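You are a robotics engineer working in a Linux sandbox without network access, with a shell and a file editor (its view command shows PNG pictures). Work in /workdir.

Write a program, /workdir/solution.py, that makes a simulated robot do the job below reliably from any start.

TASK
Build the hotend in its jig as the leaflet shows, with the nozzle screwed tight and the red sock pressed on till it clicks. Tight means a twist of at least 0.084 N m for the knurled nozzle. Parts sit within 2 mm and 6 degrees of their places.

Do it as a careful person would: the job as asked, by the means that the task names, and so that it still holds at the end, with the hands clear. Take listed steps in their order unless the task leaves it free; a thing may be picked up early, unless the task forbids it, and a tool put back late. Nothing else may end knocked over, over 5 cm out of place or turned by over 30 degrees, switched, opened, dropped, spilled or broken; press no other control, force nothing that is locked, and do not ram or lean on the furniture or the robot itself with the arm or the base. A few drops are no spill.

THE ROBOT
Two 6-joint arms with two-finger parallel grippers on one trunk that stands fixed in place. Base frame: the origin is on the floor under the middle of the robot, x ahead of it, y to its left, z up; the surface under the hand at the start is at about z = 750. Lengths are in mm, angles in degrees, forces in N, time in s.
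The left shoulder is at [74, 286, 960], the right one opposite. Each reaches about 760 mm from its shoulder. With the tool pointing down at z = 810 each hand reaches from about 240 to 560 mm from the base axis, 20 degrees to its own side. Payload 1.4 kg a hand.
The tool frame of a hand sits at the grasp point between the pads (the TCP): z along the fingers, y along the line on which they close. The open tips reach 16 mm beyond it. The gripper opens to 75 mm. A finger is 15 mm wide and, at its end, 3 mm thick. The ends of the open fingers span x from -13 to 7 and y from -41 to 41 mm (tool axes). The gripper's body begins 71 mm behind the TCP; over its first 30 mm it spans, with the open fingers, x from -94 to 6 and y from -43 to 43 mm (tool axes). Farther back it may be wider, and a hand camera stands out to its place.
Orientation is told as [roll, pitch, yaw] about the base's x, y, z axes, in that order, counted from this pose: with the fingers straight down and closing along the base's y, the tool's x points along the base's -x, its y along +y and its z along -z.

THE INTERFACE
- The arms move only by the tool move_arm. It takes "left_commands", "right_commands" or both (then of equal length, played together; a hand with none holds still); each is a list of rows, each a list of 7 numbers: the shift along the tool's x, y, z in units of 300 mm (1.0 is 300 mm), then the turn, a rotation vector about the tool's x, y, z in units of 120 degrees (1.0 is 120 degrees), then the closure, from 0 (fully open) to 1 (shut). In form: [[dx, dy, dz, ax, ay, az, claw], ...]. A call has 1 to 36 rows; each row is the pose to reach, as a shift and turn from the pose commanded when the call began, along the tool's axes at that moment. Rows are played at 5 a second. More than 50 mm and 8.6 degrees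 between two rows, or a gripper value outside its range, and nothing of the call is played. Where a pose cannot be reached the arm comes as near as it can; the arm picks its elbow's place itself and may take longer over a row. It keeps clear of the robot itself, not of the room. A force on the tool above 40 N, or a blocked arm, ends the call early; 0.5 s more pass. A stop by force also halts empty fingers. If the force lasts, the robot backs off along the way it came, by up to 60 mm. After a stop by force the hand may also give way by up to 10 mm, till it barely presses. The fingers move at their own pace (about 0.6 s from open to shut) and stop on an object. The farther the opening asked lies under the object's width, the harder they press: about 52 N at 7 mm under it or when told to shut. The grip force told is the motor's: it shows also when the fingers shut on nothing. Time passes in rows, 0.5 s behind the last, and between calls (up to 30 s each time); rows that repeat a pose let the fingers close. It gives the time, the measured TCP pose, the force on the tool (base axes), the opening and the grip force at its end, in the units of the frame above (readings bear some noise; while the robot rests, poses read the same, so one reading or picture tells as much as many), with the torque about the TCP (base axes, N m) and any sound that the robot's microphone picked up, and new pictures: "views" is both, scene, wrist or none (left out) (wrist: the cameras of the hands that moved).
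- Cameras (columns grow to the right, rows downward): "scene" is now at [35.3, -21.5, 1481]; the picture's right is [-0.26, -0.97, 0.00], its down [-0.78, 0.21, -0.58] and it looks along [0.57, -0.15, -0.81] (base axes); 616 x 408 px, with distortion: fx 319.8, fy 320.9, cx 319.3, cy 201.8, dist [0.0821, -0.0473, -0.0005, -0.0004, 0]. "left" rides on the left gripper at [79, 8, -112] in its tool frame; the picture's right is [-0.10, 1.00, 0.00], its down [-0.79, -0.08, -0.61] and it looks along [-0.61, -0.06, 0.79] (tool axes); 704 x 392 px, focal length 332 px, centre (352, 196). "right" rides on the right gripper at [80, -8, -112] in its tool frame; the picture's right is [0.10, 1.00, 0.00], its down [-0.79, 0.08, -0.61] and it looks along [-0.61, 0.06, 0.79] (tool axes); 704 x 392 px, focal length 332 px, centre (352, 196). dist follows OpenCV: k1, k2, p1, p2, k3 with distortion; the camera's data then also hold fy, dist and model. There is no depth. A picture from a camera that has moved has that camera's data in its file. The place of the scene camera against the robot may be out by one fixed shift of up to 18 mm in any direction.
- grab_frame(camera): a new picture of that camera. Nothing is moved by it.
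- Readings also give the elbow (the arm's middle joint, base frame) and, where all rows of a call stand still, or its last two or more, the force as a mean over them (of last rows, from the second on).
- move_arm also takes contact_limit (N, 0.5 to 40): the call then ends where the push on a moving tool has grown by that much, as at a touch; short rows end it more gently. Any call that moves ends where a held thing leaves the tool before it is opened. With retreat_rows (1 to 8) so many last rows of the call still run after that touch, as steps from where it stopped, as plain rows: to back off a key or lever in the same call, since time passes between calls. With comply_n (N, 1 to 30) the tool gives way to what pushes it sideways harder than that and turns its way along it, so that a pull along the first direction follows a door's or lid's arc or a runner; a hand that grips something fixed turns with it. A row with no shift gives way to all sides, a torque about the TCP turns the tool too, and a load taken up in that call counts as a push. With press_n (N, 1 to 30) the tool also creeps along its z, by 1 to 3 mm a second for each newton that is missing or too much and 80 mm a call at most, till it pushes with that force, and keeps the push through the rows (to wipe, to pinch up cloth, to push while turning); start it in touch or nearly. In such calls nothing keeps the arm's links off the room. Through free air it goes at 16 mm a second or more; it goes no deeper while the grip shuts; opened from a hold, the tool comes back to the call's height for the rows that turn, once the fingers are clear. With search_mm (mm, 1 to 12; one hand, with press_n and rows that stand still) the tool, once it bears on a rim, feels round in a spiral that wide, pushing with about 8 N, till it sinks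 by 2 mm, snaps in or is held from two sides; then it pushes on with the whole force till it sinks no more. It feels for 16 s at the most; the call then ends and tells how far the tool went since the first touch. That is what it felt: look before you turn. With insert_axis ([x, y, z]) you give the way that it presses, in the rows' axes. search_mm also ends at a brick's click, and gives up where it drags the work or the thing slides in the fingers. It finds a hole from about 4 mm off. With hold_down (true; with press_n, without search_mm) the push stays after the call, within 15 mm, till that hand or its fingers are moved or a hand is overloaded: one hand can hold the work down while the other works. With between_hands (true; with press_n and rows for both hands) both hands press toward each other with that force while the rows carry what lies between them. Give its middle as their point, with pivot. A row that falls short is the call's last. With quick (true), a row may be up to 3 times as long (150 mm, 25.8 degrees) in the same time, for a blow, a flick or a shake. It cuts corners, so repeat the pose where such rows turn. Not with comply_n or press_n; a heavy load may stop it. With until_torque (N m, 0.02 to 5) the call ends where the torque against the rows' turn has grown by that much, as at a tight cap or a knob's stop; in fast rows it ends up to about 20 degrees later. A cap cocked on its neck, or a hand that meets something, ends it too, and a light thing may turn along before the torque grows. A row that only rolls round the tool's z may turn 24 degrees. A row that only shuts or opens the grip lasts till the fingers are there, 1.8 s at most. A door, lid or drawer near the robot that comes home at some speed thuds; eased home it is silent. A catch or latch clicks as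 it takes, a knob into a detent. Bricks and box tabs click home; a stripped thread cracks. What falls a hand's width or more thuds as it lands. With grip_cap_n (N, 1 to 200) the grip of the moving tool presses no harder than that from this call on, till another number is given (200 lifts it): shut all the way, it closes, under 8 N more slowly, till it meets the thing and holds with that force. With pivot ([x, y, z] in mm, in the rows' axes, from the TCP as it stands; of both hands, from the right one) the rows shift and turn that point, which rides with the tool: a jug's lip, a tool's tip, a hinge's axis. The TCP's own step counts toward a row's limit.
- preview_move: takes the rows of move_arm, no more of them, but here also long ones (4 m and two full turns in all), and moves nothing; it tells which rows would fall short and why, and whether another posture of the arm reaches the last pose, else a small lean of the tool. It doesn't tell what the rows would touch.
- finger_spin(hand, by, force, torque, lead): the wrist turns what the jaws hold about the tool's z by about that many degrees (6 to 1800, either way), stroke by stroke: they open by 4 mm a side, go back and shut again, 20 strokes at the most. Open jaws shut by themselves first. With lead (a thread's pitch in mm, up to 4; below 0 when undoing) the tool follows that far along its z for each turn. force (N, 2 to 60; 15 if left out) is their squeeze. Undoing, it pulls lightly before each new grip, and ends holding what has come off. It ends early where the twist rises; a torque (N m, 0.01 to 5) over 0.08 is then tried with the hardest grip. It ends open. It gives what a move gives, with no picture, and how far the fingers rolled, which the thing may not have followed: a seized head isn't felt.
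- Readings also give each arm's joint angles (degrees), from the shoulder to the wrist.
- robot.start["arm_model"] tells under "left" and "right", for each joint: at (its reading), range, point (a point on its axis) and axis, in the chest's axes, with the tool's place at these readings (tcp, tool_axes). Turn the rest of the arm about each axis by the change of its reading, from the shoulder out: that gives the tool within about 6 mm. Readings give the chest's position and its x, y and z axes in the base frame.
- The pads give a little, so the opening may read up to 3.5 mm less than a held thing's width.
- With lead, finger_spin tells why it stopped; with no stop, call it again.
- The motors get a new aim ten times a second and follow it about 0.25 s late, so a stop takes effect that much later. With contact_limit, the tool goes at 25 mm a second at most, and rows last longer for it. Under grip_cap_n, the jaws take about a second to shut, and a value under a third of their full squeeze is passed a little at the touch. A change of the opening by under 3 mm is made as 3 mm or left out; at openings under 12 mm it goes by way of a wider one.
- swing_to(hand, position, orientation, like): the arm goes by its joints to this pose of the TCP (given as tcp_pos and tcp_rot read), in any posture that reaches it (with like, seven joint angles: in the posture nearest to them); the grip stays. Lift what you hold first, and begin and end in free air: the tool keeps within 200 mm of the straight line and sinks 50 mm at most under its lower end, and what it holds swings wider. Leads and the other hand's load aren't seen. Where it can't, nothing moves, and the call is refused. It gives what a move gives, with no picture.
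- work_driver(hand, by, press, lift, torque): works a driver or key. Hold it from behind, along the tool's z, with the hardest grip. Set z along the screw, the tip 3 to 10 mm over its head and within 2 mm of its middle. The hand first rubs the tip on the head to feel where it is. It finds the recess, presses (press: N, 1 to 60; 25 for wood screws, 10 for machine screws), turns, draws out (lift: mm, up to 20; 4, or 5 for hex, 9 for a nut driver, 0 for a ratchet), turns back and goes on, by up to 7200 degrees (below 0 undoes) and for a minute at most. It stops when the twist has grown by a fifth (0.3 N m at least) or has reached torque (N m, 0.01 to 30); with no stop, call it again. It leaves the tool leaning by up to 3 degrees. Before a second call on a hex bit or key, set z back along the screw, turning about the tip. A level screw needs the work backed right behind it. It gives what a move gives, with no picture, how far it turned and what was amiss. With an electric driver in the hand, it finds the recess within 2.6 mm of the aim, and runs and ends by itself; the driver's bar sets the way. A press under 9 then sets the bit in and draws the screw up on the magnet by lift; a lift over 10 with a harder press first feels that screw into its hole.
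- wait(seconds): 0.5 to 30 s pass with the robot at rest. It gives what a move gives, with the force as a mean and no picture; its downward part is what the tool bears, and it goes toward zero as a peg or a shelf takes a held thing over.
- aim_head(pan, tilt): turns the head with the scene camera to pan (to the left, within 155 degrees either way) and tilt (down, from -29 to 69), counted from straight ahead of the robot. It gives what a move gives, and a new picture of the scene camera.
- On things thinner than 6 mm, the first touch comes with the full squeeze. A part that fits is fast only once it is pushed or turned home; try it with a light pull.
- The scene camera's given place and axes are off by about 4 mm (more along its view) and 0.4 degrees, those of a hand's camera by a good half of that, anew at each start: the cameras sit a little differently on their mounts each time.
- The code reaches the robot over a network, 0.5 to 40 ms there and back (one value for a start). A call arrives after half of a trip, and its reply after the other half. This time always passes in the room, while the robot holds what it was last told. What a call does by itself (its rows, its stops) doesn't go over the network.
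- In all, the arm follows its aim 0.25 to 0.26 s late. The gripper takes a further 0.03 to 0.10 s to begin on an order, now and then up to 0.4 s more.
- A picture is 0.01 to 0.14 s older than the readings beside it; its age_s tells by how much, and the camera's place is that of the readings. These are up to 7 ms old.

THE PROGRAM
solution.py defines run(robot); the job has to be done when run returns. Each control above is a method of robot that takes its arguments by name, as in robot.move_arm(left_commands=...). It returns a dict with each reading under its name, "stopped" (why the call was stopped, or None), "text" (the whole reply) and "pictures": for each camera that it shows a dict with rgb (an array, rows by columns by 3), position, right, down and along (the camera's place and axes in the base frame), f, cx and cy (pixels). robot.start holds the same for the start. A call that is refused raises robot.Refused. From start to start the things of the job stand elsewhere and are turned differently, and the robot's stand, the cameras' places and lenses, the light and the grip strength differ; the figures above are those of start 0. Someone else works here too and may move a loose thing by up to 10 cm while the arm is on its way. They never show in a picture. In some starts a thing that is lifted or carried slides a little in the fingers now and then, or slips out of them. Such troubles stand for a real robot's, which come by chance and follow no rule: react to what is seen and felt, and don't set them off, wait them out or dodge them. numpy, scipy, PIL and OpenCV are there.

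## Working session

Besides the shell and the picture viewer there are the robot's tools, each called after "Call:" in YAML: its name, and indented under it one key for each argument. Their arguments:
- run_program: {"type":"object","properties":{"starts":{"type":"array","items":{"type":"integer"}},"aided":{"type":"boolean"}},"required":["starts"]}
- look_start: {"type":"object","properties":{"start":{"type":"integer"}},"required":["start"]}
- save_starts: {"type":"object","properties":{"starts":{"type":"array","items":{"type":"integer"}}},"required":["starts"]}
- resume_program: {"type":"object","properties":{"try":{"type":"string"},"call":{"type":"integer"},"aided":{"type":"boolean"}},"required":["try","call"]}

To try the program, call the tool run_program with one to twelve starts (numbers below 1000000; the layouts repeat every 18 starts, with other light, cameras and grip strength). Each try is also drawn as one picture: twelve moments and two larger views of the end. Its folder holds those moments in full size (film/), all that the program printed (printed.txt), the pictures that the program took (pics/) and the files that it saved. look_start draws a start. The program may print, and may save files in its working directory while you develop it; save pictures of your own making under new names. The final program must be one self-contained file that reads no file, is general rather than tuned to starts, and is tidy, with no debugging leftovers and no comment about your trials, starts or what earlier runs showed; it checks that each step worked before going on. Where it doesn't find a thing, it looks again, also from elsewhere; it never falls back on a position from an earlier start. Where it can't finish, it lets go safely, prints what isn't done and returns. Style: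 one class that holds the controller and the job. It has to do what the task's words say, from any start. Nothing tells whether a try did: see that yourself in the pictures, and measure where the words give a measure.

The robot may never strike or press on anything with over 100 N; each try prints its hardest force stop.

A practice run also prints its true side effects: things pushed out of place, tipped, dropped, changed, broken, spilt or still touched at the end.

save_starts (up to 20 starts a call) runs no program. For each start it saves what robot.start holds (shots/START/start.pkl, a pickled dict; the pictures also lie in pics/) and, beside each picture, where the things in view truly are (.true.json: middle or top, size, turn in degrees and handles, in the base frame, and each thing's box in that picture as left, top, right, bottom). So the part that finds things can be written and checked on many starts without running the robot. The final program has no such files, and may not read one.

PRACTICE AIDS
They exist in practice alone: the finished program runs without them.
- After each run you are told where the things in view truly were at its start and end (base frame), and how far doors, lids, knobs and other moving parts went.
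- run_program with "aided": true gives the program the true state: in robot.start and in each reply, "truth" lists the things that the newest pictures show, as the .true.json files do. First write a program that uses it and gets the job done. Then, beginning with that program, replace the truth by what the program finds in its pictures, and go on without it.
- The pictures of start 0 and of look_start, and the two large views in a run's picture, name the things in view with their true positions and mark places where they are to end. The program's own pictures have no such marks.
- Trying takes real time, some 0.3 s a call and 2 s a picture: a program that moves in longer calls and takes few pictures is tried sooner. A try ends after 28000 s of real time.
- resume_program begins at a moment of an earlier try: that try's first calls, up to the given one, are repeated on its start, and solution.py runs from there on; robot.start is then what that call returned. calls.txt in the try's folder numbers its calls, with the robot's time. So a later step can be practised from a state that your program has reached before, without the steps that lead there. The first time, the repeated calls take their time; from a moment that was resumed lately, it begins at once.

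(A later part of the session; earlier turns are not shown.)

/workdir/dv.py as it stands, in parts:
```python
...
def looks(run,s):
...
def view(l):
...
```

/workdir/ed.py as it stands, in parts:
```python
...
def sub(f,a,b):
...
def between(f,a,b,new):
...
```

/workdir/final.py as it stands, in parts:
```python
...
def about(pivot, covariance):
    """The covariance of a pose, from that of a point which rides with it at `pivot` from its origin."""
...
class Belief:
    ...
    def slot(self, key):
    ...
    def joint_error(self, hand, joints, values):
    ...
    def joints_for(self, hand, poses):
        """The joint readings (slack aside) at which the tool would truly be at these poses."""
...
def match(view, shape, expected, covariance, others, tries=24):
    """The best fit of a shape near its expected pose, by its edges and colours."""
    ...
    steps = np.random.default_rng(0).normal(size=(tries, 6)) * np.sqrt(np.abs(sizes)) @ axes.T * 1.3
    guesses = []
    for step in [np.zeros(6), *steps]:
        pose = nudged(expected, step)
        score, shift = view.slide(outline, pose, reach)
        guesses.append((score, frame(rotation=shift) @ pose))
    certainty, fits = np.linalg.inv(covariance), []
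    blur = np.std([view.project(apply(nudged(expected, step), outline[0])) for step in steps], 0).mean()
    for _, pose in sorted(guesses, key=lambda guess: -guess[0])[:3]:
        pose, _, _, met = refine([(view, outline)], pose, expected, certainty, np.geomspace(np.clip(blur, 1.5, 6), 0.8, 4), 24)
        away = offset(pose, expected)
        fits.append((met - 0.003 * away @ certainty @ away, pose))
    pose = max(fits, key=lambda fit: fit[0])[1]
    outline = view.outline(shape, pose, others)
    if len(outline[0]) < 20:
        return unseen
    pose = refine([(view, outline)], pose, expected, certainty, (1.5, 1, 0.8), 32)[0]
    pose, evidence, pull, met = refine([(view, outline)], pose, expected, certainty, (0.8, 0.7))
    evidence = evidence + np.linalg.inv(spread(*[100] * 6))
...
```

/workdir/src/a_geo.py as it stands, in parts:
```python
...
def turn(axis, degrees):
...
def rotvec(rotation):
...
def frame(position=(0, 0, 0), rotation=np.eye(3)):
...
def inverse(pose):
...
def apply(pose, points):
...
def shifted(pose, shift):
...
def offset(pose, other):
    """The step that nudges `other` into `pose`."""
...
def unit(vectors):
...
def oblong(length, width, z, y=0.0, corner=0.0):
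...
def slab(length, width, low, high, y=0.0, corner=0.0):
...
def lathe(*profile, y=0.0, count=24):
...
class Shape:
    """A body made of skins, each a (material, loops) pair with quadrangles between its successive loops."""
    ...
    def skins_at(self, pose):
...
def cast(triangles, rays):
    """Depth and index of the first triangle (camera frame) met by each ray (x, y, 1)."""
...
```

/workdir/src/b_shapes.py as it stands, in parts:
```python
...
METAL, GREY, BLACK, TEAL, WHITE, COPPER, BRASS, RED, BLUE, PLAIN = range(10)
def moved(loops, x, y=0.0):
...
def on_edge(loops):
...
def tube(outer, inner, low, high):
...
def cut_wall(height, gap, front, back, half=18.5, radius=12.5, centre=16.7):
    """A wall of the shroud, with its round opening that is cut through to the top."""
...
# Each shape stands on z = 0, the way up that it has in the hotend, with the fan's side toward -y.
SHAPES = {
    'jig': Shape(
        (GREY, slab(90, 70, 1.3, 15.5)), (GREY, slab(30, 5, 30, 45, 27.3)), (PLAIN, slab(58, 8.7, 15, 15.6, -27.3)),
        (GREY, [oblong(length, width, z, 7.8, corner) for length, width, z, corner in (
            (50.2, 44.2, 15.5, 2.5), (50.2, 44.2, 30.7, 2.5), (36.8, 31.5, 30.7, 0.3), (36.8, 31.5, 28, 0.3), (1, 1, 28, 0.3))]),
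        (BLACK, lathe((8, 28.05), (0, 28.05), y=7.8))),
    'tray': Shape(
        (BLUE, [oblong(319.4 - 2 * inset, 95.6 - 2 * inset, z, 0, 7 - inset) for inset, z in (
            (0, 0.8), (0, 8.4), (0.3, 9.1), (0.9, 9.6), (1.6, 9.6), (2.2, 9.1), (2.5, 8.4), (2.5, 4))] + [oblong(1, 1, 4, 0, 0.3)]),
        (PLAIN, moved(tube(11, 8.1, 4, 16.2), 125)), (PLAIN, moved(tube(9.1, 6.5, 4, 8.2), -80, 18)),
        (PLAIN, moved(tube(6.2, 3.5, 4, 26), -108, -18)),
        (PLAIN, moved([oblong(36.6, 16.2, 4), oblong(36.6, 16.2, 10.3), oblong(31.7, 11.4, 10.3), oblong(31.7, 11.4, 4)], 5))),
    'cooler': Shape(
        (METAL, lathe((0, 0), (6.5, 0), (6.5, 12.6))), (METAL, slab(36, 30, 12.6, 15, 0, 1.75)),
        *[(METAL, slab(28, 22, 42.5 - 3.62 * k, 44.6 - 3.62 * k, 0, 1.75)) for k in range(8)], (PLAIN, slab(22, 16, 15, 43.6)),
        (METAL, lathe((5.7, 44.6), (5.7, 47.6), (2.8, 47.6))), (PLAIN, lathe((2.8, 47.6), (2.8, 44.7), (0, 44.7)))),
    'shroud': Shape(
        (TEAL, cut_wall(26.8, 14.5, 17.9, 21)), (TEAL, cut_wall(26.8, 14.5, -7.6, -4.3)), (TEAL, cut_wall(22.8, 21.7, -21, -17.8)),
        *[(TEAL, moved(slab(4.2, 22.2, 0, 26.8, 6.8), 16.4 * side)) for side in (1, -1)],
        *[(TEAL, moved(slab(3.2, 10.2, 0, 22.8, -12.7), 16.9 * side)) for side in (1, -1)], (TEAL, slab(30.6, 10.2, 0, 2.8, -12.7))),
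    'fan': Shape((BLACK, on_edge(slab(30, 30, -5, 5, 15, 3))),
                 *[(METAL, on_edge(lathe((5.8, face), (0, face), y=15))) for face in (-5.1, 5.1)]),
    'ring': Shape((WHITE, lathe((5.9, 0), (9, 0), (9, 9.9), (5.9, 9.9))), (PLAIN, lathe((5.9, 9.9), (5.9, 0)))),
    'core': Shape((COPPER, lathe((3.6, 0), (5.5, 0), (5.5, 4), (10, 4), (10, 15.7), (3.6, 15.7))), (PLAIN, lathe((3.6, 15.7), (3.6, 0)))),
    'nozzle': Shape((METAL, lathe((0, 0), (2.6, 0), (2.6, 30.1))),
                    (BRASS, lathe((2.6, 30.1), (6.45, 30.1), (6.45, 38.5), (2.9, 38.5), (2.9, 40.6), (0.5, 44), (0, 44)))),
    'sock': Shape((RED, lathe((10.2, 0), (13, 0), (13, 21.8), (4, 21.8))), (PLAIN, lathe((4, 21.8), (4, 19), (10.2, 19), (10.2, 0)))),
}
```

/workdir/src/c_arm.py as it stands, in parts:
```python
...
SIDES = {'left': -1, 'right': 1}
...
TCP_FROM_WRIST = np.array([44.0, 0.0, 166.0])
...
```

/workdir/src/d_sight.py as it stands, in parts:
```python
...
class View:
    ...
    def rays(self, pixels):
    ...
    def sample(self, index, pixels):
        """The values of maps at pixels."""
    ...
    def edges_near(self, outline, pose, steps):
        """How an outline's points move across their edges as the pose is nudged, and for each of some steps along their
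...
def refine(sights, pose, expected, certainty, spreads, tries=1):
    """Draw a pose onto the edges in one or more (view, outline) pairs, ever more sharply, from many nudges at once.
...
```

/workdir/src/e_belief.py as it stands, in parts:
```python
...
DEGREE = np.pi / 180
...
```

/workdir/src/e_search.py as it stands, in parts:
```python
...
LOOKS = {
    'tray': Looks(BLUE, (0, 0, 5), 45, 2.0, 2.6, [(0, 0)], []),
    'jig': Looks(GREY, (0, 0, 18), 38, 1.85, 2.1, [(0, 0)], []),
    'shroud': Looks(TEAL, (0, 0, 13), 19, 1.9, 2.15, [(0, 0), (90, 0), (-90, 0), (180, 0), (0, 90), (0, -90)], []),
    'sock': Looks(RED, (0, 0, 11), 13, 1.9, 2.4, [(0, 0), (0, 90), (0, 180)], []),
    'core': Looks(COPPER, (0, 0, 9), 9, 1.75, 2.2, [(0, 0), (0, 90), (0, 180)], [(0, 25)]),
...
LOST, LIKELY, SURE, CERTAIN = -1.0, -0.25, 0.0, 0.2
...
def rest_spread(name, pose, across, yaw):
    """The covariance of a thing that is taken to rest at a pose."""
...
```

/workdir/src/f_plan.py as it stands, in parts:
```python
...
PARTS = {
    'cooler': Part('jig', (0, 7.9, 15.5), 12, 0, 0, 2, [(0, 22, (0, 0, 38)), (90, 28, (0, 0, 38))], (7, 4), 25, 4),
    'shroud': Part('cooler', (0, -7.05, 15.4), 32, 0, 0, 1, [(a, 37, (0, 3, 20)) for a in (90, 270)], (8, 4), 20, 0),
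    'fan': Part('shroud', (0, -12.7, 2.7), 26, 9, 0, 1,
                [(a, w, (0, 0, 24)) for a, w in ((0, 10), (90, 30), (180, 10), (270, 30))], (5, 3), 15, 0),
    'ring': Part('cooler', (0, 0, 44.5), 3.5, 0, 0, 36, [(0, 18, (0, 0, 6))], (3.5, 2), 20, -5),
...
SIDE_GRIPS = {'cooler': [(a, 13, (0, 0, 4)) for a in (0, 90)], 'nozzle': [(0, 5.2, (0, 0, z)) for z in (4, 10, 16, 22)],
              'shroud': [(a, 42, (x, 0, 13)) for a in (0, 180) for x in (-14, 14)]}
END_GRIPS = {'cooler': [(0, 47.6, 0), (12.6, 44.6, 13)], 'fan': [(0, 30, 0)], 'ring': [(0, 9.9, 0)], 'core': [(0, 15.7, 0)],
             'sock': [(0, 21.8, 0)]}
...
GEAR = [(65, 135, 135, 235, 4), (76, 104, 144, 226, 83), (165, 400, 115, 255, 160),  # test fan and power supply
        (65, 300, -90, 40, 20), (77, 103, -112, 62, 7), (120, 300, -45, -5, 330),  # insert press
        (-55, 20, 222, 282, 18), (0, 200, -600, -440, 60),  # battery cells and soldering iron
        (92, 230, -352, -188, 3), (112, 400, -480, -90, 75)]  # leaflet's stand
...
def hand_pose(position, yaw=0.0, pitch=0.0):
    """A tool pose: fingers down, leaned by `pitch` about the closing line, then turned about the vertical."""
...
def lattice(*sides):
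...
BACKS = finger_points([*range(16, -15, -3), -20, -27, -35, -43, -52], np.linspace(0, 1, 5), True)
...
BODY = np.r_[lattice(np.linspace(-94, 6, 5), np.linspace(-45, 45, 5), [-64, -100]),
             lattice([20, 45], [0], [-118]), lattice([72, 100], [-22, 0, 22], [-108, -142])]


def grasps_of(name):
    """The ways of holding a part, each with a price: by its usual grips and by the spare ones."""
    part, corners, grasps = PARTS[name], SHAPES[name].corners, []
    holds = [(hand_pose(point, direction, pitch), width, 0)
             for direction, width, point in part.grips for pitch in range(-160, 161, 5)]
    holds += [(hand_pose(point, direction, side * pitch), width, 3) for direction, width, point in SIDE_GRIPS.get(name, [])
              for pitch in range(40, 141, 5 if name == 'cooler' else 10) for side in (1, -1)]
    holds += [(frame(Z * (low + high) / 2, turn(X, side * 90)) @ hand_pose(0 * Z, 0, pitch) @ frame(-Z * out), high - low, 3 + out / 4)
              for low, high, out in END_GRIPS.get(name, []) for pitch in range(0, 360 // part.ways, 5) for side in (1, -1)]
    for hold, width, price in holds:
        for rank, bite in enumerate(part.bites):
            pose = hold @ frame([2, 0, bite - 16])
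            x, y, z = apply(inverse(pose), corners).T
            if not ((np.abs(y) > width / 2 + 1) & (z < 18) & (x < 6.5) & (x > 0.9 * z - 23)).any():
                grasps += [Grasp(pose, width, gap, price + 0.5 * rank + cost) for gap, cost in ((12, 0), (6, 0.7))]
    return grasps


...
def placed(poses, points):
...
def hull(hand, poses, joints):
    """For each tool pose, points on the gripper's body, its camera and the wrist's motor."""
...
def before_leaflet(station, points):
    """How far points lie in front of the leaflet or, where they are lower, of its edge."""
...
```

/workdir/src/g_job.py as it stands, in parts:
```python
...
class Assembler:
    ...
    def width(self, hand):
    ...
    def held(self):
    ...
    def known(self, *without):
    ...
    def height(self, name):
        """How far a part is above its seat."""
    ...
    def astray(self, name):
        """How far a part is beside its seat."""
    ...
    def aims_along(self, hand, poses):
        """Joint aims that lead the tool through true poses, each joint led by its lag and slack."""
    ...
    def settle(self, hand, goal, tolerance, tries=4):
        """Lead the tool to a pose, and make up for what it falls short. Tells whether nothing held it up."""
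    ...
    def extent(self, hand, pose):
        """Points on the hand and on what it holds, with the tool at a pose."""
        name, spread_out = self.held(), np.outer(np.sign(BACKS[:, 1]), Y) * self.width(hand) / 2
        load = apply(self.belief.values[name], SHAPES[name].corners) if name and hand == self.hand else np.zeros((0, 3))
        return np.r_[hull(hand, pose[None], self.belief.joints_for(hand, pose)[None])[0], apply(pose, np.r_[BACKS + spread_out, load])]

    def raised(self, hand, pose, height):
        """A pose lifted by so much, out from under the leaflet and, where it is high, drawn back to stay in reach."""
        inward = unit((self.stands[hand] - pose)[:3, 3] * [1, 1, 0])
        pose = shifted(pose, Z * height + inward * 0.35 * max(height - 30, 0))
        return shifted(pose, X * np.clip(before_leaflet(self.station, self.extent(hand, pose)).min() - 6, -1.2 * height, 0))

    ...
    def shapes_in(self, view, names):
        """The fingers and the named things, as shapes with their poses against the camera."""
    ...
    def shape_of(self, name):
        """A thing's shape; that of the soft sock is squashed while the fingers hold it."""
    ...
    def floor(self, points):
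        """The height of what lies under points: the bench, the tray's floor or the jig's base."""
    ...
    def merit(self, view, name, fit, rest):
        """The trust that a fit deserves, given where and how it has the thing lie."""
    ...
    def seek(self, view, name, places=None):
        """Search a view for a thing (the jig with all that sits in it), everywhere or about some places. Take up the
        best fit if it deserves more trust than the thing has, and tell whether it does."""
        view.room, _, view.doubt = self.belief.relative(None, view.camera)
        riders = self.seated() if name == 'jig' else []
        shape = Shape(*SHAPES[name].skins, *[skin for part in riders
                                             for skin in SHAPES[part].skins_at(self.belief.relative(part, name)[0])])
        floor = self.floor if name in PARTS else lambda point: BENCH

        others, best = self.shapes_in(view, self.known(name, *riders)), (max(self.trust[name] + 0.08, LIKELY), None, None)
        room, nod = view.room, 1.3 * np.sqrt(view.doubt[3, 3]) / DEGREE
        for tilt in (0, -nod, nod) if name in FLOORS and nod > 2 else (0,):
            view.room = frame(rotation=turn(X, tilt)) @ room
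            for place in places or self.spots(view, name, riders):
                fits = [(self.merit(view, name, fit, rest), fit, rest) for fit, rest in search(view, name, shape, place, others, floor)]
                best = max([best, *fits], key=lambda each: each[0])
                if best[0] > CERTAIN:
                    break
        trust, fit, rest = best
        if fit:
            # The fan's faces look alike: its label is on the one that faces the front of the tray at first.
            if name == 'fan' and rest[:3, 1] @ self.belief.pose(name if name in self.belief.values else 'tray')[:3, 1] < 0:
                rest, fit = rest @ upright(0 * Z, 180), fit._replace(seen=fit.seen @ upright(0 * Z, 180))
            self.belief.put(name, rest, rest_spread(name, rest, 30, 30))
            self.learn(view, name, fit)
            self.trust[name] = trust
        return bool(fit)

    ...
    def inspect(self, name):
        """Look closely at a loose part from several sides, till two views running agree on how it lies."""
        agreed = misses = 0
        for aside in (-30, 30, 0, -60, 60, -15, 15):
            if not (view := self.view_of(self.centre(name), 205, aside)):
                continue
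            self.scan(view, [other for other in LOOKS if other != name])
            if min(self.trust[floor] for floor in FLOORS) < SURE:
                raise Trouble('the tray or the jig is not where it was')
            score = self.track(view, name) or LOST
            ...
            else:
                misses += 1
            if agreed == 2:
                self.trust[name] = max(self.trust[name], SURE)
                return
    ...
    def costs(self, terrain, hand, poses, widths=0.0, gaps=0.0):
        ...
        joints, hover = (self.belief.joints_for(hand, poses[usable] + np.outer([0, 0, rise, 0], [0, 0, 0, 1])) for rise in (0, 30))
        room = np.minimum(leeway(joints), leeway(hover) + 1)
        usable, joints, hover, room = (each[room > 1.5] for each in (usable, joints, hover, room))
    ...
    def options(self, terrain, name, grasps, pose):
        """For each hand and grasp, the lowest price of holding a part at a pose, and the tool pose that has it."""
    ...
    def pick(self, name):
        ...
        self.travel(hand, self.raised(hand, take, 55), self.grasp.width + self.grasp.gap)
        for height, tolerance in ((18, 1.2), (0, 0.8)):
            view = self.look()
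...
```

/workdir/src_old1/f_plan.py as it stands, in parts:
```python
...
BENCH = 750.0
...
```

```bash
cd /workdir; python3 build.py; wc final.py; for f in src/*.py; do awk -v f=$f 'length>120{print f":"NR": "length}' $f; done | wc -l; for f in src/*.py; do awk -v f=$(basename $f) 'length>120{print f":"NR":"length":"$0}' $f; done
```

```text
 1714 12300 96444 final.py
53
a_geo.py:66:122:    return [np.broadcast_to(loops[0].mean(0), loops[0].shape), *loops, np.broadcast_to(loops[-1].mean(0), loops[0].shape)]
b_shapes.py:29:122:    cuts = ((16, 5.6, -7.2, 2.6, 0.1), (-10.7, 5.65, -29.8, 7.37, 0.83), (-42, 6.1, -58.7, 20, 3), (-62, 6.1, -90, 27, 3))
b_shapes.py:42:129:            (50.2, 44.2, 15.5, 2.5), (50.2, 44.2, 30.7, 2.5), (36.8, 31.5, 30.7, 0.3), (36.8, 31.5, 28, 0.3), (1, 1, 28, 0.3))]),
b_shapes.py:46:132:            (0, 0.8), (0, 8.4), (0.3, 9.1), (0.9, 9.6), (1.6, 9.6), (2.2, 9.1), (2.5, 8.4), (2.5, 4))] + [oblong(1, 1, 4, 0, 0.3)]),
b_shapes.py:49:127:        (PLAIN, moved([oblong(36.6, 16.2, 4), oblong(36.6, 16.2, 10.3), oblong(31.7, 11.4, 10.3), oblong(31.7, 11.4, 4)], 5))),
b_shapes.py:52:127:        *[(METAL, slab(28, 22, 42.5 - 3.62 * k, 44.6 - 3.62 * k, 0, 1.75)) for k in range(8)], (PLAIN, slab(22, 16, 15, 43.6)),
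b_shapes.py:55:131:        (TEAL, cut_wall(26.8, 14.5, 17.9, 21)), (TEAL, cut_wall(26.8, 14.5, -7.6, -4.3)), (TEAL, cut_wall(22.8, 21.7, -21, -17.8)),
b_shapes.py:57:133:        *[(TEAL, moved(slab(3.2, 10.2, 0, 22.8, -12.7), 16.9 * side)) for side in (1, -1)], (TEAL, slab(30.6, 10.2, 0, 2.8, -12.7))),
b_shapes.py:61:138:    'core': Shape((COPPER, lathe((3.6, 0), (5.5, 0), (5.5, 4), (10, 4), (10, 15.7), (3.6, 15.7))), (PLAIN, lathe((3.6, 15.7), (3.6, 0)))),
b_shapes.py:63:123:                    (BRASS, lathe((2.6, 30.1), (6.45, 30.1), (6.45, 38.5), (2.9, 38.5), (2.9, 40.6), (0.5, 44), (0, 44)))),
b_shapes.py:64:134:    'sock': Shape((RED, lathe((10.2, 0), (13, 0), (13, 21.8), (4, 21.8))), (PLAIN, lathe((4, 21.8), (4, 19), (10.2, 19), (10.2, 0)))),
d_sight.py:57:130:        depth, hit = (a.reshape(2, -1) for a in cast(triangles, self.rays(np.r_[pixels + across * 0.05, pixels - across * 0.05])))
d_sight.py:108:140:        before, on, after = (np.mean(self.sample(0, at) * (across[:, 0] ** 2 - across[:, 1] ** 2) + self.sample(1, at) * 2 * across.prod(1))
d_sight.py:119:129:        return on - (before + after) / 4 + np.mean(contrast / (contrast + 0.15 ** 2)) + 0.4 * colour + 0.15 * np.log(area / 1800)
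d_sight.py:146:130:    jacobian, places, clear, odds = map(np.concatenate, zip(*[view.edges_near(outline, pose, steps) for view, outline in sights]))
e_belief.py:34:126:            self.put((hand, 'sag'), np.radians([0, 0, -0.1, 1, 0.5, 0]), np.diag(np.radians([0, 0.15, 0.15, 0.5, 1, 0]) ** 2))
e_belief.py:81:122:            joints = self.joints[key] + self.slack[key] + self.flex[key] + self.joint_error(key, self.joints[key], values)
e_belief.py:139:127:        pose, _, _, met = refine([(view, outline)], pose, expected, certainty, np.geomspace(np.clip(blur, 1.5, 6), 0.8, 4), 24)
e_search.py:85:129:    reach = (0.5 * looks.radius + 5) * view.focal / max(apply(view.room, place)[2], 50) * {'tray': 2.5, 'nozzle': 2}.get(name, 1)
e_search.py:100:121:            covariance = axes @ rest_spread(name, pose, 2, 6) @ axes.T + about((view.room - expected)[:3, 3], view.doubt)
f_plan.py:23:124:END_GRIPS = {'cooler': [(0, 47.6, 0), (12.6, 44.6, 13)], 'fan': [(0, 30, 0)], 'ring': [(0, 9.9, 0)], 'core': [(0, 15.7, 0)],
f_plan.py:47:124:    back, thick = (np.interp(-heights, [-16, 11, 42, 62], sizes) for sizes in ([-7.5, -30, -62, -90], [2.9, 7.6, 20.4, 27]))
f_plan.py:64:123:    holds += [(hand_pose(point, direction, side * pitch), width, 3) for direction, width, point in SIDE_GRIPS.get(name, [])
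f_plan.py:66:135:    holds += [(frame(Z * (low + high) / 2, turn(X, side * 90)) @ hand_pose(0 * Z, 0, pitch) @ frame(-Z * out), high - low, 3 + out / 4)
f_plan.py:67:123:              for low, high, out in END_GRIPS.get(name, []) for pitch in range(0, 360 // part.ways, 5) for side in (1, -1)]
f_plan.py:100:126:    motor = placed(poses, -TCP_FROM_WRIST[None]) + lattice([-30, 40, 105], [-30, 0, 30], [-33, 45]) @ wrist.transpose(0, 2, 1)
f_plan.py:123:123:        faces += [np.array([[near, right], [far, right], [far, left], [near, left]]) @ [X, Y] + [*station[:2], BENCH + top]
f_plan.py:127:122:        self.heights = np.dstack([cv2.dilate(heights, cv2.getStructuringElement(cv2.MORPH_ELLIPSE, (2 * margin + 1,) * 2))
g_job.py:144:124:        aims = [aim + give(hand, aim, apply(links(hand, aim)[0], PINCH), -Z * push) for aim in self.aims_along(hand, poses)]
g_job.py:193:135:        return np.r_[hull(hand, pose[None], self.belief.joints_for(hand, pose)[None])[0], apply(pose, np.r_[BACKS + spread_out, load])]
g_job.py:199:124:        return shifted(pose, X * np.clip(before_leaflet(self.station, self.extent(hand, pose)).min() - 6, -1.2 * height, 0))
g_job.py:265:125:            choices.append((costs.min() + 0.5 * (hand != self.hand) + np.hypot(*outward) / 120, hand, poses[costs.argmin()]))
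g_job.py:293:126:            return Shape(*SHAPES[name].skins_at(np.diag([1, min((self.width(self.hand) + 0.5) / self.grasp.width, 1), 1, 1])))
g_job.py:301:128:        miss, noise, ray = offset(fit.seen, expected), np.linalg.inv(fit.evidence * weight), np.r_[unit(fit.seen[:3, 3]), 0 * Z]
g_job.py:319:124:        """Learn from the fact that a loose part, unless it lies on the jig or the gear, touches the floor with a corner."""
g_job.py:335:125:        shape, others, own = self.shape_of(name), self.shapes_in(view, self.known(name)), jacobian[:, self.belief.slot(name)]
g_job.py:396:122:        others, best = self.shapes_in(view, self.known(name, *riders)), (max(self.trust[name] + 0.08, LIKELY), None, None)
g_job.py:401:136:                fits = [(self.merit(view, name, fit, rest), fit, rest) for fit, rest in search(view, name, shape, place, others, floor)]
g_job.py:408:123:            if name == 'fan' and rest[:3, 1] @ self.belief.pose(name if name in self.belief.values else 'tray')[:3, 1] < 0:
g_job.py:450:130:            yield from ((apply(self.belief.pose('tray'), X * along), near, aside) for aside in (30, -30) for along in (-110, 110))
g_job.py:452:124:        points = sorted(lattice([480, 330], range(-400, 351, 150), [BENCH]), key=lambda point: np.linalg.norm(point - last))
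g_job.py:498:121:        """Track the jig and some parts in it, and make sure that it still stands where it did. Gives what isn't seen."""
g_job.py:519:141:                if (score or 0) > 0 and np.linalg.norm(off[:3] / [1.8, 1.8, 1.8 + part.proud]) < 1 and np.linalg.norm(off[3:5]) < 5 * DEGREE:
g_job.py:538:122:        """The price of each tool pose, counting the reach to it and to a hover above it, and grasps that failed there."""
g_job.py:539:126:        costs, usable = np.full(len(poses), np.inf), np.flatnonzero((poses[:, 2, 2] < -0.25) & (np.abs(poses[:, 2, 1]) < 0.6))
g_job.py:540:131:        joints, hover = (self.belief.joints_for(hand, poses[usable] + np.outer([0, 0, rise, 0], [0, 0, 0, 1])) for rise in (0, 30))
g_job.py:547:134:            fumbled = sum(3 * np.exp(-np.square((poses - fumble)[:, :3] / [0.6, 0.6, 0.6, 8]).sum((1, 2))) for fumble in self.fumbles)
g_job.py:556:135:        costs = np.array([self.costs(terrain, hand, poses.reshape(-1, 4, 4), widths, gaps).reshape(poses.shape[:2]) for hand in SIDES])
g_job.py:577:128:            costs, puts = (np.array(each) for each in zip(*[self.options(terrain, name, grasps, shifted(place, Z * 2 * bool(k)))
g_job.py:629:126:            clear = self.settle(hand, self.raised(hand, self.belief.pose(name) @ hold, height), tolerance, 2 if height else 4)
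g_job.py:638:125:        value = inverse(self.grasp.pose @ frame(reached[:3, 3] * [1, 0, 1], turn(Y, np.degrees(rotvec(reached[:3, :3])[1]))))
g_job.py:709:137:            if self.height(name) < part.short + (2.8 if misses and (part.entry > 6 or np.linalg.norm(self.astray(name)) < 1.3) else 1.2):
g_job.py:714:126:                misses, behind = misses + 1, behind if canted else np.clip((self.astray(name) @ ahead + start[0]) / 2, 0, 2.5)
```

```bash
cd /workdir; python3 lg.py 35 106 | sed -n '/STEP core/,/STEP nozzle/p' | cut -c1-220 | head -30; python3 lg.py 35 84 | sed -n '/STEP nozzle/,/STEP screw/p' | cut -c1-220| head -40
```

```text
#207 STEP core check ring #207
#212 SEATED ring cooler est [0. 0. 0.] true [ -0.8 7.2 815. ] 810.0 tilt 0 yaw -162.0
#212 STEP core #212
#220 PLAN core right [6.5 1.7 1.4 0. ] w20+12 [ 6. -36. 1.] [ 47. -35. -0.] 1s
#227 PRINT Setback: the core is not where it was
#230 STEP core #230
#244 PRINT Setback: the core is not where it seemed to be
#247 STEP core #247
#272 STEP core #272
#280 PRINT Setback: the core is not where it seemed to be
#283 STEP core #283
#308 STEP core #308
#318 PLAN core right [9. 3.4 2. 0. ] w20+12 [ 34. -45. 0.] [ 48. -45. -0.] 1s
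#331 STEP core held #331
#331 PLAN core right [6.1 0. 2.6 0. ] w20+12 [ 20. -44. -1.] [ 38. -44. -1.] 1s 343:1.2,-0.2,3.8 344:3.7,-0.,3.7 349:-0.1,-0.3,0.5
#353 STEP nozzle check core #353
#327 STEP nozzle check core #327
#334 SEATED core ring est [0. 0. 0.] true [ 1.4 7.9 824. ] 816.0 tilt 0 yaw -33.0
#334 STEP nozzle #334
#342 PLAN nozzle left [14.9 2.2 0.3 5.7] w5.2+6 [100. 0. 4.] [40. -2. 0.] STAGE [346.6 62.3 752.6] 16s
#351 PRINT Setback: the fingers did not close on the nozzle as meant
#354 STEP nozzle #354
#366 PLAN nozzle left [17.7 4.5 0.3 5.7] w5.2+6 [105. -17. 2.] [-40. -12. 0.] STAGE [346.6 -62.3 752.6] 15s
#378 STEP nozzle held #378
#378 PLAN nozzle left [13.2 0. 0.3 5.7] w5.2+6 [102. -12. -1.] [-40. -14. 0.] STAGE [346.6 -62.3 752.6] 14s
#388 STEP nozzle #388
#397 PLAN nozzle right [5.6 1.1 1.5 0. ] w12.6+12 [141. 26. 1.] [ 57. -55. -1.] 1s
#411 STEP nozzle held #411
#411 PLAN nozzle right [4.5 0. 1.5 0. ] w12.6+12 [140. 27. 1.] [ 56. -55. 0.] 1s 421:-1.4,-0.8,26.4 422:-2.3,-0.9,22.9 423:-2.3,-0.7,14.9 424:-1.2,-0.4,10.4
#428 STEP screw check nozzle #428
```

```bash
cd /workdir; export OPENBLAS_NUM_THREADS=1; cat ed.py; python3 - <<'E'
from ed import *
A,Bs,C,Ds='/workdir/src/a_geo.py','/workdir/src/b_shapes.py','/workdir/src/c_arm.py','/workdir/src/d_sight.py'
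sub(A,"""    return [np.broadcast_to(loops[0].mean(0), loops[0].shape), *loops, np.broadcast_to(loops[-1].mean(0), loops[0].shape)]""",
"""    first, last = (np.broadcast_to(loop.mean(0), loop.shape) for loop in (loops[0], loops[-1]))
    return [first, *loops, last]""")
sub(Bs,"""    cuts = ((16, 5.6, -7.2, 2.6, 0.1), (-10.7, 5.65, -29.8, 7.37, 0.83), (-42, 6.1, -58.7, 20, 3), (-62, 6.1, -90, 27, 3))
""","""    \"\"\"The shape of the gripper's fingers and body at an opening, in the tool's frame.\"\"\"
    cuts = ((16, 5.6, -7.2, 2.6, 0.1), (-10.7, 5.65, -29.8, 7.37, 0.83), (-42, 6.1, -58.7, 20, 3),
            (-62, 6.1, -90, 27, 3))
""")
s=open(Bs).read(); i=s.index("SHAPES = {")
open(Bs,'w').write(s[:i]+'''SHAPES = {
    'jig': Shape(
        (GREY, slab(90, 70, 1.3, 15.5)), (GREY, slab(30, 5, 30, 45, 27.3)), (PLAIN, slab(58, 8.7, 15, 15.6, -27.3)),
        (GREY, [oblong(length, width, z, 7.8, corner) for length, width, z, corner in (
            (50.2, 44.2, 15.5, 2.5), (50.2, 44.2, 30.7, 2.5), (36.8, 31.5, 30.7, 0.3), (36.8, 31.5, 28, 0.3),
            (1, 1, 28, 0.3))]),
        (BLACK, lathe((8, 28.05), (0, 28.05), y=7.8))),
    'tray': Shape(
        (BLUE, [oblong(319.4 - 2 * inset, 95.6 - 2 * inset, z, 0, 7 - inset) for inset, z in (
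            (0, 0.8), (0, 8.4), (0.3, 9.1), (0.9, 9.6), (1.6, 9.6), (2.2, 9.1), (2.5, 8.4), (2.5, 4))]
         + [oblong(1, 1, 4, 0, 0.3)]),
        (PLAIN, moved(tube(11, 8.1, 4, 16.2), 125)), (PLAIN, moved(tube(9.1, 6.5, 4, 8.2), -80, 18)),
        (PLAIN, moved(tube(6.2, 3.5, 4, 26), -108, -18)),
        (PLAIN, moved([oblong(36.6, 16.2, 4), oblong(36.6, 16.2, 10.3),
                       oblong(31.7, 11.4, 10.3), oblong(31.7, 11.4, 4)], 5))),
    'cooler': Shape(
        (METAL, lathe((0, 0), (6.5, 0), (6.5, 12.6))), (METAL, slab(36, 30, 12.6, 15, 0, 1.75)),
        *[(METAL, slab(28, 22, 42.5 - 3.62 * k, 44.6 - 3.62 * k, 0, 1.75)) for k in range(8)],
        (PLAIN, slab(22, 16, 15, 43.6)), (METAL, lathe((5.7, 44.6), (5.7, 47.6), (2.8, 47.6))),
        (PLAIN, lathe((2.8, 47.6), (2.8, 44.7), (0, 44.7)))),
    'shroud': Shape(
        (TEAL, cut_wall(26.8, 14.5, 17.9, 21)), (TEAL, cut_wall(26.8, 14.5, -7.6, -4.3)),
        (TEAL, cut_wall(22.8, 21.7, -21, -17.8)),
        *[(TEAL, moved(slab(4.2, 22.2, 0, 26.8, 6.8), 16.4 * side)) for side in (1, -1)],
        *[(TEAL, moved(slab(3.2, 10.2, 0, 22.8, -12.7), 16.9 * side)) for side in (1, -1)],
        (TEAL, slab(30.6, 10.2, 0, 2.8, -12.7))),
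    'fan': Shape(
        (BLACK, on_edge(slab(30, 30, -5, 5, 15, 3))),
        *[(METAL, on_edge(lathe((5.8, face), (0, face), y=15))) for face in (-5.1, 5.1)]),
    'ring': Shape(
        (WHITE, lathe((5.9, 0), (9, 0), (9, 9.9), (5.9, 9.9))), (PLAIN, lathe((5.9, 9.9), (5.9, 0)))),
    'core': Shape(
        (COPPER, lathe((3.6, 0), (5.5, 0), (5.5, 4), (10, 4), (10, 15.7), (3.6, 15.7))),
        (PLAIN, lathe((3.6, 15.7), (3.6, 0)))),
    'nozzle': Shape(
        (METAL, lathe((0, 0), (2.6, 0), (2.6, 30.1))),
        (BRASS, lathe((2.6, 30.1), (6.45, 30.1), (6.45, 38.5), (2.9, 38.5), (2.9, 40.6), (0.5, 44), (0, 44)))),
    'sock': Shape(
        (RED, lathe((10.2, 0), (13, 0), (13, 21.8), (4, 21.8))),
        (PLAIN, lathe((4, 21.8), (4, 19), (10.2, 19), (10.2, 0)))),
}
''')
sub(Ds,"""        depth, hit = (a.reshape(2, -1) for a in cast(triangles, self.rays(np.r_[pixels + across * 0.05, pixels - across * 0.05])))
""","""        beside = self.rays(np.r_[pixels + across * 0.05, pixels - across * 0.05])
        depth, hit = (each.reshape(2, -1) for each in cast(triangles, beside))
""")
sub(Ds,"""        before, on, after = (np.mean(self.sample(0, at) * (across[:, 0] ** 2 - across[:, 1] ** 2) + self.sample(1, at) * 2 * across.prod(1))
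""","""        cosine, sine = across[:, 0] ** 2 - across[:, 1] ** 2, 2 * across.prod(1)
        before, on, after = (np.mean(self.sample(0, at) * cosine + self.sample(1, at) * sine)
""")
sub(Ds,"""        return on - (before + after) / 4 + np.mean(contrast / (contrast + 0.15 ** 2)) + 0.4 * colour + 0.15 * np.log(area / 1800)
""","""        return (on - (before + after) / 4 + np.mean(contrast / (contrast + 0.15 ** 2)) + 0.4 * colour
                + 0.15 * np.log(area / 1800))
""")
sub(Ds,"""    jacobian, places, clear, odds = map(np.concatenate, zip(*[view.edges_near(outline, pose, steps) for view, outline in sights]))
""","""    edges = [view.edges_near(outline, pose, steps) for view, outline in sights]
    jacobian, places, clear, odds = map(np.concatenate, zip(*edges))
""")
sub(B,"""np.radians([0, 0, -0.1, 1, 0.5, 0]), np.diag(""","""np.radians([0, 0, -0.1, 1, 0.5, 0]),
                     np.diag(""")
sub(B,"""            joints = self.joints[key] + self.slack[key] + self.flex[key] + self.joint_error(key, self.joints[key], values)
""","""            read = self.joints[key]
            joints = read + self.slack[key] + self.flex[key] + self.joint_error(key, read, values)
""")
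sub(B,"""    for _, pose in sorted(guesses, key=lambda guess: -guess[0])[:3]:
        pose, _, _, met = refine([(view, outline)], pose, expected, certainty, np.geomspace(np.clip(blur, 1.5, 6), 0.8, 4), 24)
""","""    spreads = np.geomspace(np.clip(blur, 1.5, 6), 0.8, 4)
    for _, pose in sorted(guesses, key=lambda guess: -guess[0])[:3]:
        pose, _, _, met = refine([(view, outline)], pose, expected, certainty, spreads, 24)
""")
sub(S,"""    reach = (0.5 * looks.radius + 5) * view.focal / max(apply(view.room, place)[2], 50) * {'tray': 2.5, 'nozzle': 2}.get(name, 1)
""","""    reach = (0.5 * looks.radius + 5) * view.focal / max(apply(view.room, place)[2], 50)
    reach *= {'tray': 2.5, 'nozzle': 2}.get(name, 1)
""")
sub(S,"""            covariance = axes @ rest_spread(name, pose, 2, 6) @ axes.T + about((view.room - expected)[:3, 3], view.doubt)
""","""            covariance = axes @ rest_spread(name, pose, 2, 6) @ axes.T
            covariance += about((view.room - expected)[:3, 3], view.doubt)
""")
sub(P,""" 'ring': [(0, 9.9, 0)], 'core': [(0, 15.7, 0)],
             'sock'""",""" 'ring': [(0, 9.9, 0)],
             'core': [(0, 15.7, 0)], 'sock'""")
sub(P,"""    back, thick = (np.interp(-heights, [-16, 11, 42, 62], sizes) for sizes in ([-7.5, -30, -62, -90], [2.9, 7.6, 20.4, 27]))
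""","""    back = np.interp(-heights, [-16, 11, 42, 62], [-7.5, -30, -62, -90])
    thick = np.interp(-heights, [-16, 11, 42, 62], [2.9, 7.6, 20.4, 27])
""")
between(P,"    holds += [(hand_pose(point, direction, side * pitch), width, 3)","    for hold, width, price in holds:","""    for direction, width, point in SIDE_GRIPS.get(name, []):
        holds += [(hand_pose(point, direction, side * pitch), width, 3)
                  for pitch in range(40, 141, 5 if name == 'cooler' else 10) for side in (1, -1)]
    for low, high, out in END_GRIPS.get(name, []):
        holds += [(frame(Z * (low + high) / 2, turn(X, side * 90)) @ hand_pose(0 * Z, 0, pitch) @ frame(-Z * out),
                   high - low, 3 + out / 4) for pitch in range(0, 360 // part.ways, 5) for side in (1, -1)]
""")
sub(P,"""    motor = placed(poses, -TCP_FROM_WRIST[None]) + lattice([-30, 40, 105], [-30, 0, 30], [-33, 45]) @ wrist.transpose(0, 2, 1)
    return np.concatenate([placed(poses, BODY), motor], 1)""","""    motor = placed(poses, -TCP_FROM_WRIST[None]) + MOTOR @ wrist.transpose(0, 2, 1)
    return np.concatenate([placed(poses, BODY), motor], 1)""")
sub(P,"""lattice([72, 100], [-22, 0, 22], [-108, -142])]
""","""lattice([72, 100], [-22, 0, 22], [-108, -142])]
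MOTOR = lattice([-30, 40, 105], [-30, 0, 30], [-33, 45])
""")
sub(P,"""        faces += [np.array([[near, right], [far, right], [far, left], [near, left]]) @ [X, Y] + [*station[:2], BENCH + top]
                  for near, far, right, left, top in GEAR]""","""        faces += [np.array([[near, right, top], [far, right, top], [far, left, top], [near, left, top]])
                  + [*station[:2], BENCH] for near, far, right, left, top in GEAR]""")
sub(P,"""        self.heights = np.dstack([cv2.dilate(heights, cv2.getStructuringElement(cv2.MORPH_ELLIPSE, (2 * margin + 1,) * 2))
                                  for margin in self.MARGINS])""","""        discs = [cv2.getStructuringElement(cv2.MORPH_ELLIPSE, (2 * margin + 1,) * 2) for margin in self.MARGINS]
        self.heights = np.dstack([cv2.dilate(heights, disc) for disc in discs])""")
sub(J,"""-Z * push) for aim in self.aims_along(hand, poses)]""","""-Z * push)
                for aim in self.aims_along(hand, poses)]""")
between(J,"        name, spread_out = self.held()","    def raised(","""        name, points = self.held(), BACKS + np.outer(np.sign(BACKS[:, 1]), Y) * self.width(hand) / 2
        if name and hand == self.hand:
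            points = np.r_[points, apply(self.belief.values[name], SHAPES[name].corners)]
        return np.r_[hull(hand, pose[None], self.belief.joints_for(hand, pose)[None])[0], apply(pose, points)]

""")
sub(J,"""        return shifted(pose, X * np.clip(before_leaflet(self.station, self.extent(hand, pose)).min() - 6, -1.2 * height, 0))
""","""        room = before_leaflet(self.station, self.extent(hand, pose)).min()
        return shifted(pose, X * np.clip(room - 6, -1.2 * height, 0))
""")
sub(J,"""            choices.append((costs.min() + 0.5 * (hand != self.hand) + np.hypot(*outward) / 120, hand, poses[costs.argmin()]))
""","""            cost = costs.min() + 0.5 * (hand != self.hand) + np.hypot(*outward) / 120
            choices.append((cost, hand, poses[costs.argmin()]))
""")
sub(J,"""            return Shape(*SHAPES[name].skins_at(np.diag([1, min((self.width(self.hand) + 0.5) / self.grasp.width, 1), 1, 1])))
""","""            squash = min((self.width(self.hand) + 0.5) / self.grasp.width, 1)
            return Shape(*SHAPES[name].skins_at(np.diag([1, squash, 1, 1])))
""")
sub(J,"""        miss, noise, ray = offset(fit.seen, expected), np.linalg.inv(fit.evidence * weight), np.r_[unit(fit.seen[:3, 3]), 0 * Z]
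        if name == self.held():
""","""        miss, noise = offset(fit.seen, expected), np.linalg.inv(fit.evidence * weight)
        if name == self.held():
            ray = np.r_[unit(fit.seen[:3, 3]), 0 * Z]
""")
sub(J,"Learn from the fact that a loose part, unless it lies on the jig or the gear, touches the floor with a corner.","Learn from the fact that a loose part, unless it lies on the jig or the gear, touches the floor.")
sub(J,"""        shape, others, own = self.shape_of(name), self.shapes_in(view, self.known(name)), jacobian[:, self.belief.slot(name)]
        fit, least = match(view, shape, expected, covariance, others), LOOKS[name].least
        if fit.share and (in_doubt or fit.score < 2.6 and not steady):
""","""        shape, others = self.shape_of(name), self.shapes_in(view, self.known(name))
        fit, least = match(view, shape, expected, covariance, others), LOOKS[name].least
        if fit.share and (in_doubt or fit.score < 2.6 and not steady):
            own = jacobian[:, self.belief.slot(name)]
""")
sub(J,"""        floor = self.floor if name in PARTS else lambda point: BENCH

        others, best = self.shapes_in(view, self.known(name, *riders)), (max(self.trust[name] + 0.08, LIKELY), None, None)
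""","""        floor = self.floor if name in PARTS else lambda point: BENCH
        others = self.shapes_in(view, self.known(name, *riders))
        best = (max(self.trust[name] + 0.08, LIKELY), None, None)
""")
sub(J,"""(self.merit(view, name, fit, rest), fit, rest) for fit, rest in search""","""(self.merit(view, name, fit, rest), fit, rest)
                        for fit, rest in search""")
sub(J,"""            if name == 'fan' and rest[:3, 1] @ self.belief.pose(name if name in self.belief.values else 'tray')[:3, 1] < 0:
""","""            earlier = name if name in self.belief.values else 'tray'
            if name == 'fan' and rest[:3, 1] @ self.belief.pose(earlier)[:3, 1] < 0:
""")
sub(J,"""near, aside) for aside in (30, -30) for along in (-110, 110))""","""near, aside)
                        for aside in (30, -30) for along in (-110, 110))""")
sub(J,"""        points = sorted(lattice([480, 330], range(-400, 351, 150), [BENCH]), key=lambda point: np.linalg.norm(point - last))
""","""        points = lattice([480, 330], range(-400, 351, 150), [BENCH])
        points = sorted(points, key=lambda point: np.linalg.norm(point - last))
""")
sub(J,"Track the jig and some parts in it, and make sure that it still stands where it did. Gives what isn't seen.","Track the jig and some parts in it, and make sure that it stands where it did. Gives what isn't seen.")
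sub(J,"""                if (score or 0) > 0 and np.linalg.norm(off[:3] / [1.8, 1.8, 1.8 + part.proud]) < 1 and np.linalg.norm(off[3:5]) < 5 * DEGREE:
""","""                near = np.linalg.norm(off[:3] / [1.8, 1.8, 1.8 + part.proud]) < 1
                if (score or 0) > 0 and near and np.linalg.norm(off[3:5]) < 5 * DEGREE:
""")
between(J,'        """The price of each tool pose, counting',"        room = np.minimum(leeway",'''        """The price of each tool pose, counting the reach to it and to a hover above it, and failed grasps there."""
        costs = np.full(len(poses), np.inf)
        usable = np.flatnonzero((poses[:, 2, 2] < -0.25) & (np.abs(poses[:, 2, 1]) < 0.6))
        joints, hover = (self.belief.joints_for(hand, frame(Z * rise) @ poses[usable]) for rise in (0, 30))
''')
sub(J,"""8]).sum((1, 2))) for fumble in self.fumbles)""","""8]).sum((1, 2)))
                          for fumble in self.fumbles)""")
sub(J,""".reshape(poses.shape[:2]) for hand in SIDES])""",""".reshape(poses.shape[:2])
                          for hand in SIDES])""")
between(J,"            costs, puts = (np.array(each) for each in zip(*[self.options","            hops = ","""            options = [self.options(terrain, name, grasps, shifted(stage, Z * 2)) for stage in stages]
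            costs, puts = (np.array(each) for each in zip((costs[0], puts[0]), *options))
""")
sub(J,"""            clear = self.settle(hand, self.raised(hand, self.belief.pose(name) @ hold, height), tolerance, 2 if height else 4)
""","""            clear = self.settle(hand, self.raised(hand, self.belief.pose(name) @ hold, height), tolerance, tries)
""")
sub(J,"for height, tolerance in ((18, 1.2), (0, 0.8)):","for height, tolerance, tries in ((18, 1.2, 2), (0, 0.8, 4)):")
sub(J,"""        value = inverse(self.grasp.pose @ frame(reached[:3, 3] * [1, 0, 1], turn(Y, np.degrees(rotvec(reached[:3, :3])[1]))))
""","""        pitch = np.degrees(rotvec(reached[:3, :3])[1])
        value = inverse(self.grasp.pose @ frame(reached[:3, 3] * [1, 0, 1], turn(Y, pitch)))
""")
sub(J,"""            if self.height(name) < part.short + (2.8 if misses and (part.entry > 6 or np.linalg.norm(self.astray(name)) < 1.3) else 1.2):
""","""            caught = misses and (part.entry > 6 or np.linalg.norm(self.astray(name)) < 1.3)
            if self.height(name) < part.short + (2.8 if caught else 1.2):
""")
sub(J,"""                misses, behind = misses + 1, behind if canted else np.clip((self.astray(name) @ ahead + start[0]) / 2, 0, 2.5)
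""","""                misses += 1
                behind = behind if canted else np.clip((self.astray(name) @ ahead + start[0]) / 2, 0, 2.5)
""")
E
for f in src/*.py; do awk -v f=$(basename $f) 'length>120{print f":"NR":"length":"$0}' $f; done; diff src_old7/f_plan.py src/f_plan.py | head -80
```

```text
import re
def sub(f,a,b):
    s=open(f).read(); assert s.count(a)==1,(f,a,s.count(a)); open(f,'w').write(s.replace(a,b))
def between(f,a,b,new):
    s=open(f).read(); i=s.index(a); j=s.index(b,i) if b else len(s); open(f,'w').write(s[:i]+new+s[j:])
J,P,S,B,D='src/g_job.py','src/f_plan.py','src/e_search.py','src/e_belief.py','devjob.py'
23,24c23,24
< END_GRIPS = {'cooler': [(0, 47.6, 0), (12.6, 44.6, 13)], 'fan': [(0, 30, 0)], 'ring': [(0, 9.9, 0)], 'core': [(0, 15.7, 0)],
<              'sock': [(0, 21.8, 0)]}
---
> END_GRIPS = {'cooler': [(0, 47.6, 0), (12.6, 44.6, 13)], 'fan': [(0, 30, 0)], 'ring': [(0, 9.9, 0)],
>              'core': [(0, 15.7, 0)], 'sock': [(0, 21.8, 0)]}
47c47,48
<     back, thick = (np.interp(-heights, [-16, 11, 42, 62], sizes) for sizes in ([-7.5, -30, -62, -90], [2.9, 7.6, 20.4, 27]))
---
>     back = np.interp(-heights, [-16, 11, 42, 62], [-7.5, -30, -62, -90])
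>     thick = np.interp(-heights, [-16, 11, 42, 62], [2.9, 7.6, 20.4, 27])
56a58
> MOTOR = lattice([-30, 40, 105], [-30, 0, 30], [-33, 45])
64,67c66,71
<     holds += [(hand_pose(point, direction, side * pitch), width, 3) for direction, width, point in SIDE_GRIPS.get(name, [])
<               for pitch in range(40, 141, 5 if name == 'cooler' else 10) for side in (1, -1)]
<     holds += [(frame(Z * (low + high) / 2, turn(X, side * 90)) @ hand_pose(0 * Z, 0, pitch) @ frame(-Z * out), high - low, 3 + out / 4)
<               for low, high, out in END_GRIPS.get(name, []) for pitch in range(0, 360 // part.ways, 5) for side in (1, -1)]
---
>     for direction, width, point in SIDE_GRIPS.get(name, []):
>         holds += [(hand_pose(point, direction, side * pitch), width, 3)
>                   for pitch in range(40, 141, 5 if name == 'cooler' else 10) for side in (1, -1)]
>     for low, high, out in END_GRIPS.get(name, []):
>         holds += [(frame(Z * (low + high) / 2, turn(X, side * 90)) @ hand_pose(0 * Z, 0, pitch) @ frame(-Z * out),
>                    high - low, 3 + out / 4) for pitch in range(0, 360 // part.ways, 5) for side in (1, -1)]
100c104
<     motor = placed(poses, -TCP_FROM_WRIST[None]) + lattice([-30, 40, 105], [-30, 0, 30], [-33, 45]) @ wrist.transpose(0, 2, 1)
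---
>     motor = placed(poses, -TCP_FROM_WRIST[None]) + MOTOR @ wrist.transpose(0, 2, 1)
123,124c127,128
<         faces += [np.array([[near, right], [far, right], [far, left], [near, left]]) @ [X, Y] + [*station[:2], BENCH + top]
<                   for near, far, right, left, top in GEAR]
---
>         faces += [np.array([[near, right, top], [far, right, top], [far, left, top], [near, left, top]])
>                   + [*station[:2], BENCH] for near, far, right, left, top in GEAR]
127,128c131,132
<         self.heights = np.dstack([cv2.dilate(heights, cv2.getStructuringElement(cv2.MORPH_ELLIPSE, (2 * margin + 1,) * 2))
<                                   for margin in self.MARGINS])
---
>         discs = [cv2.getStructuringElement(cv2.MORPH_ELLIPSE, (2 * margin + 1,) * 2) for margin in self.MARGINS]
>         self.heights = np.dstack([cv2.dilate(heights, disc) for disc in discs])
```

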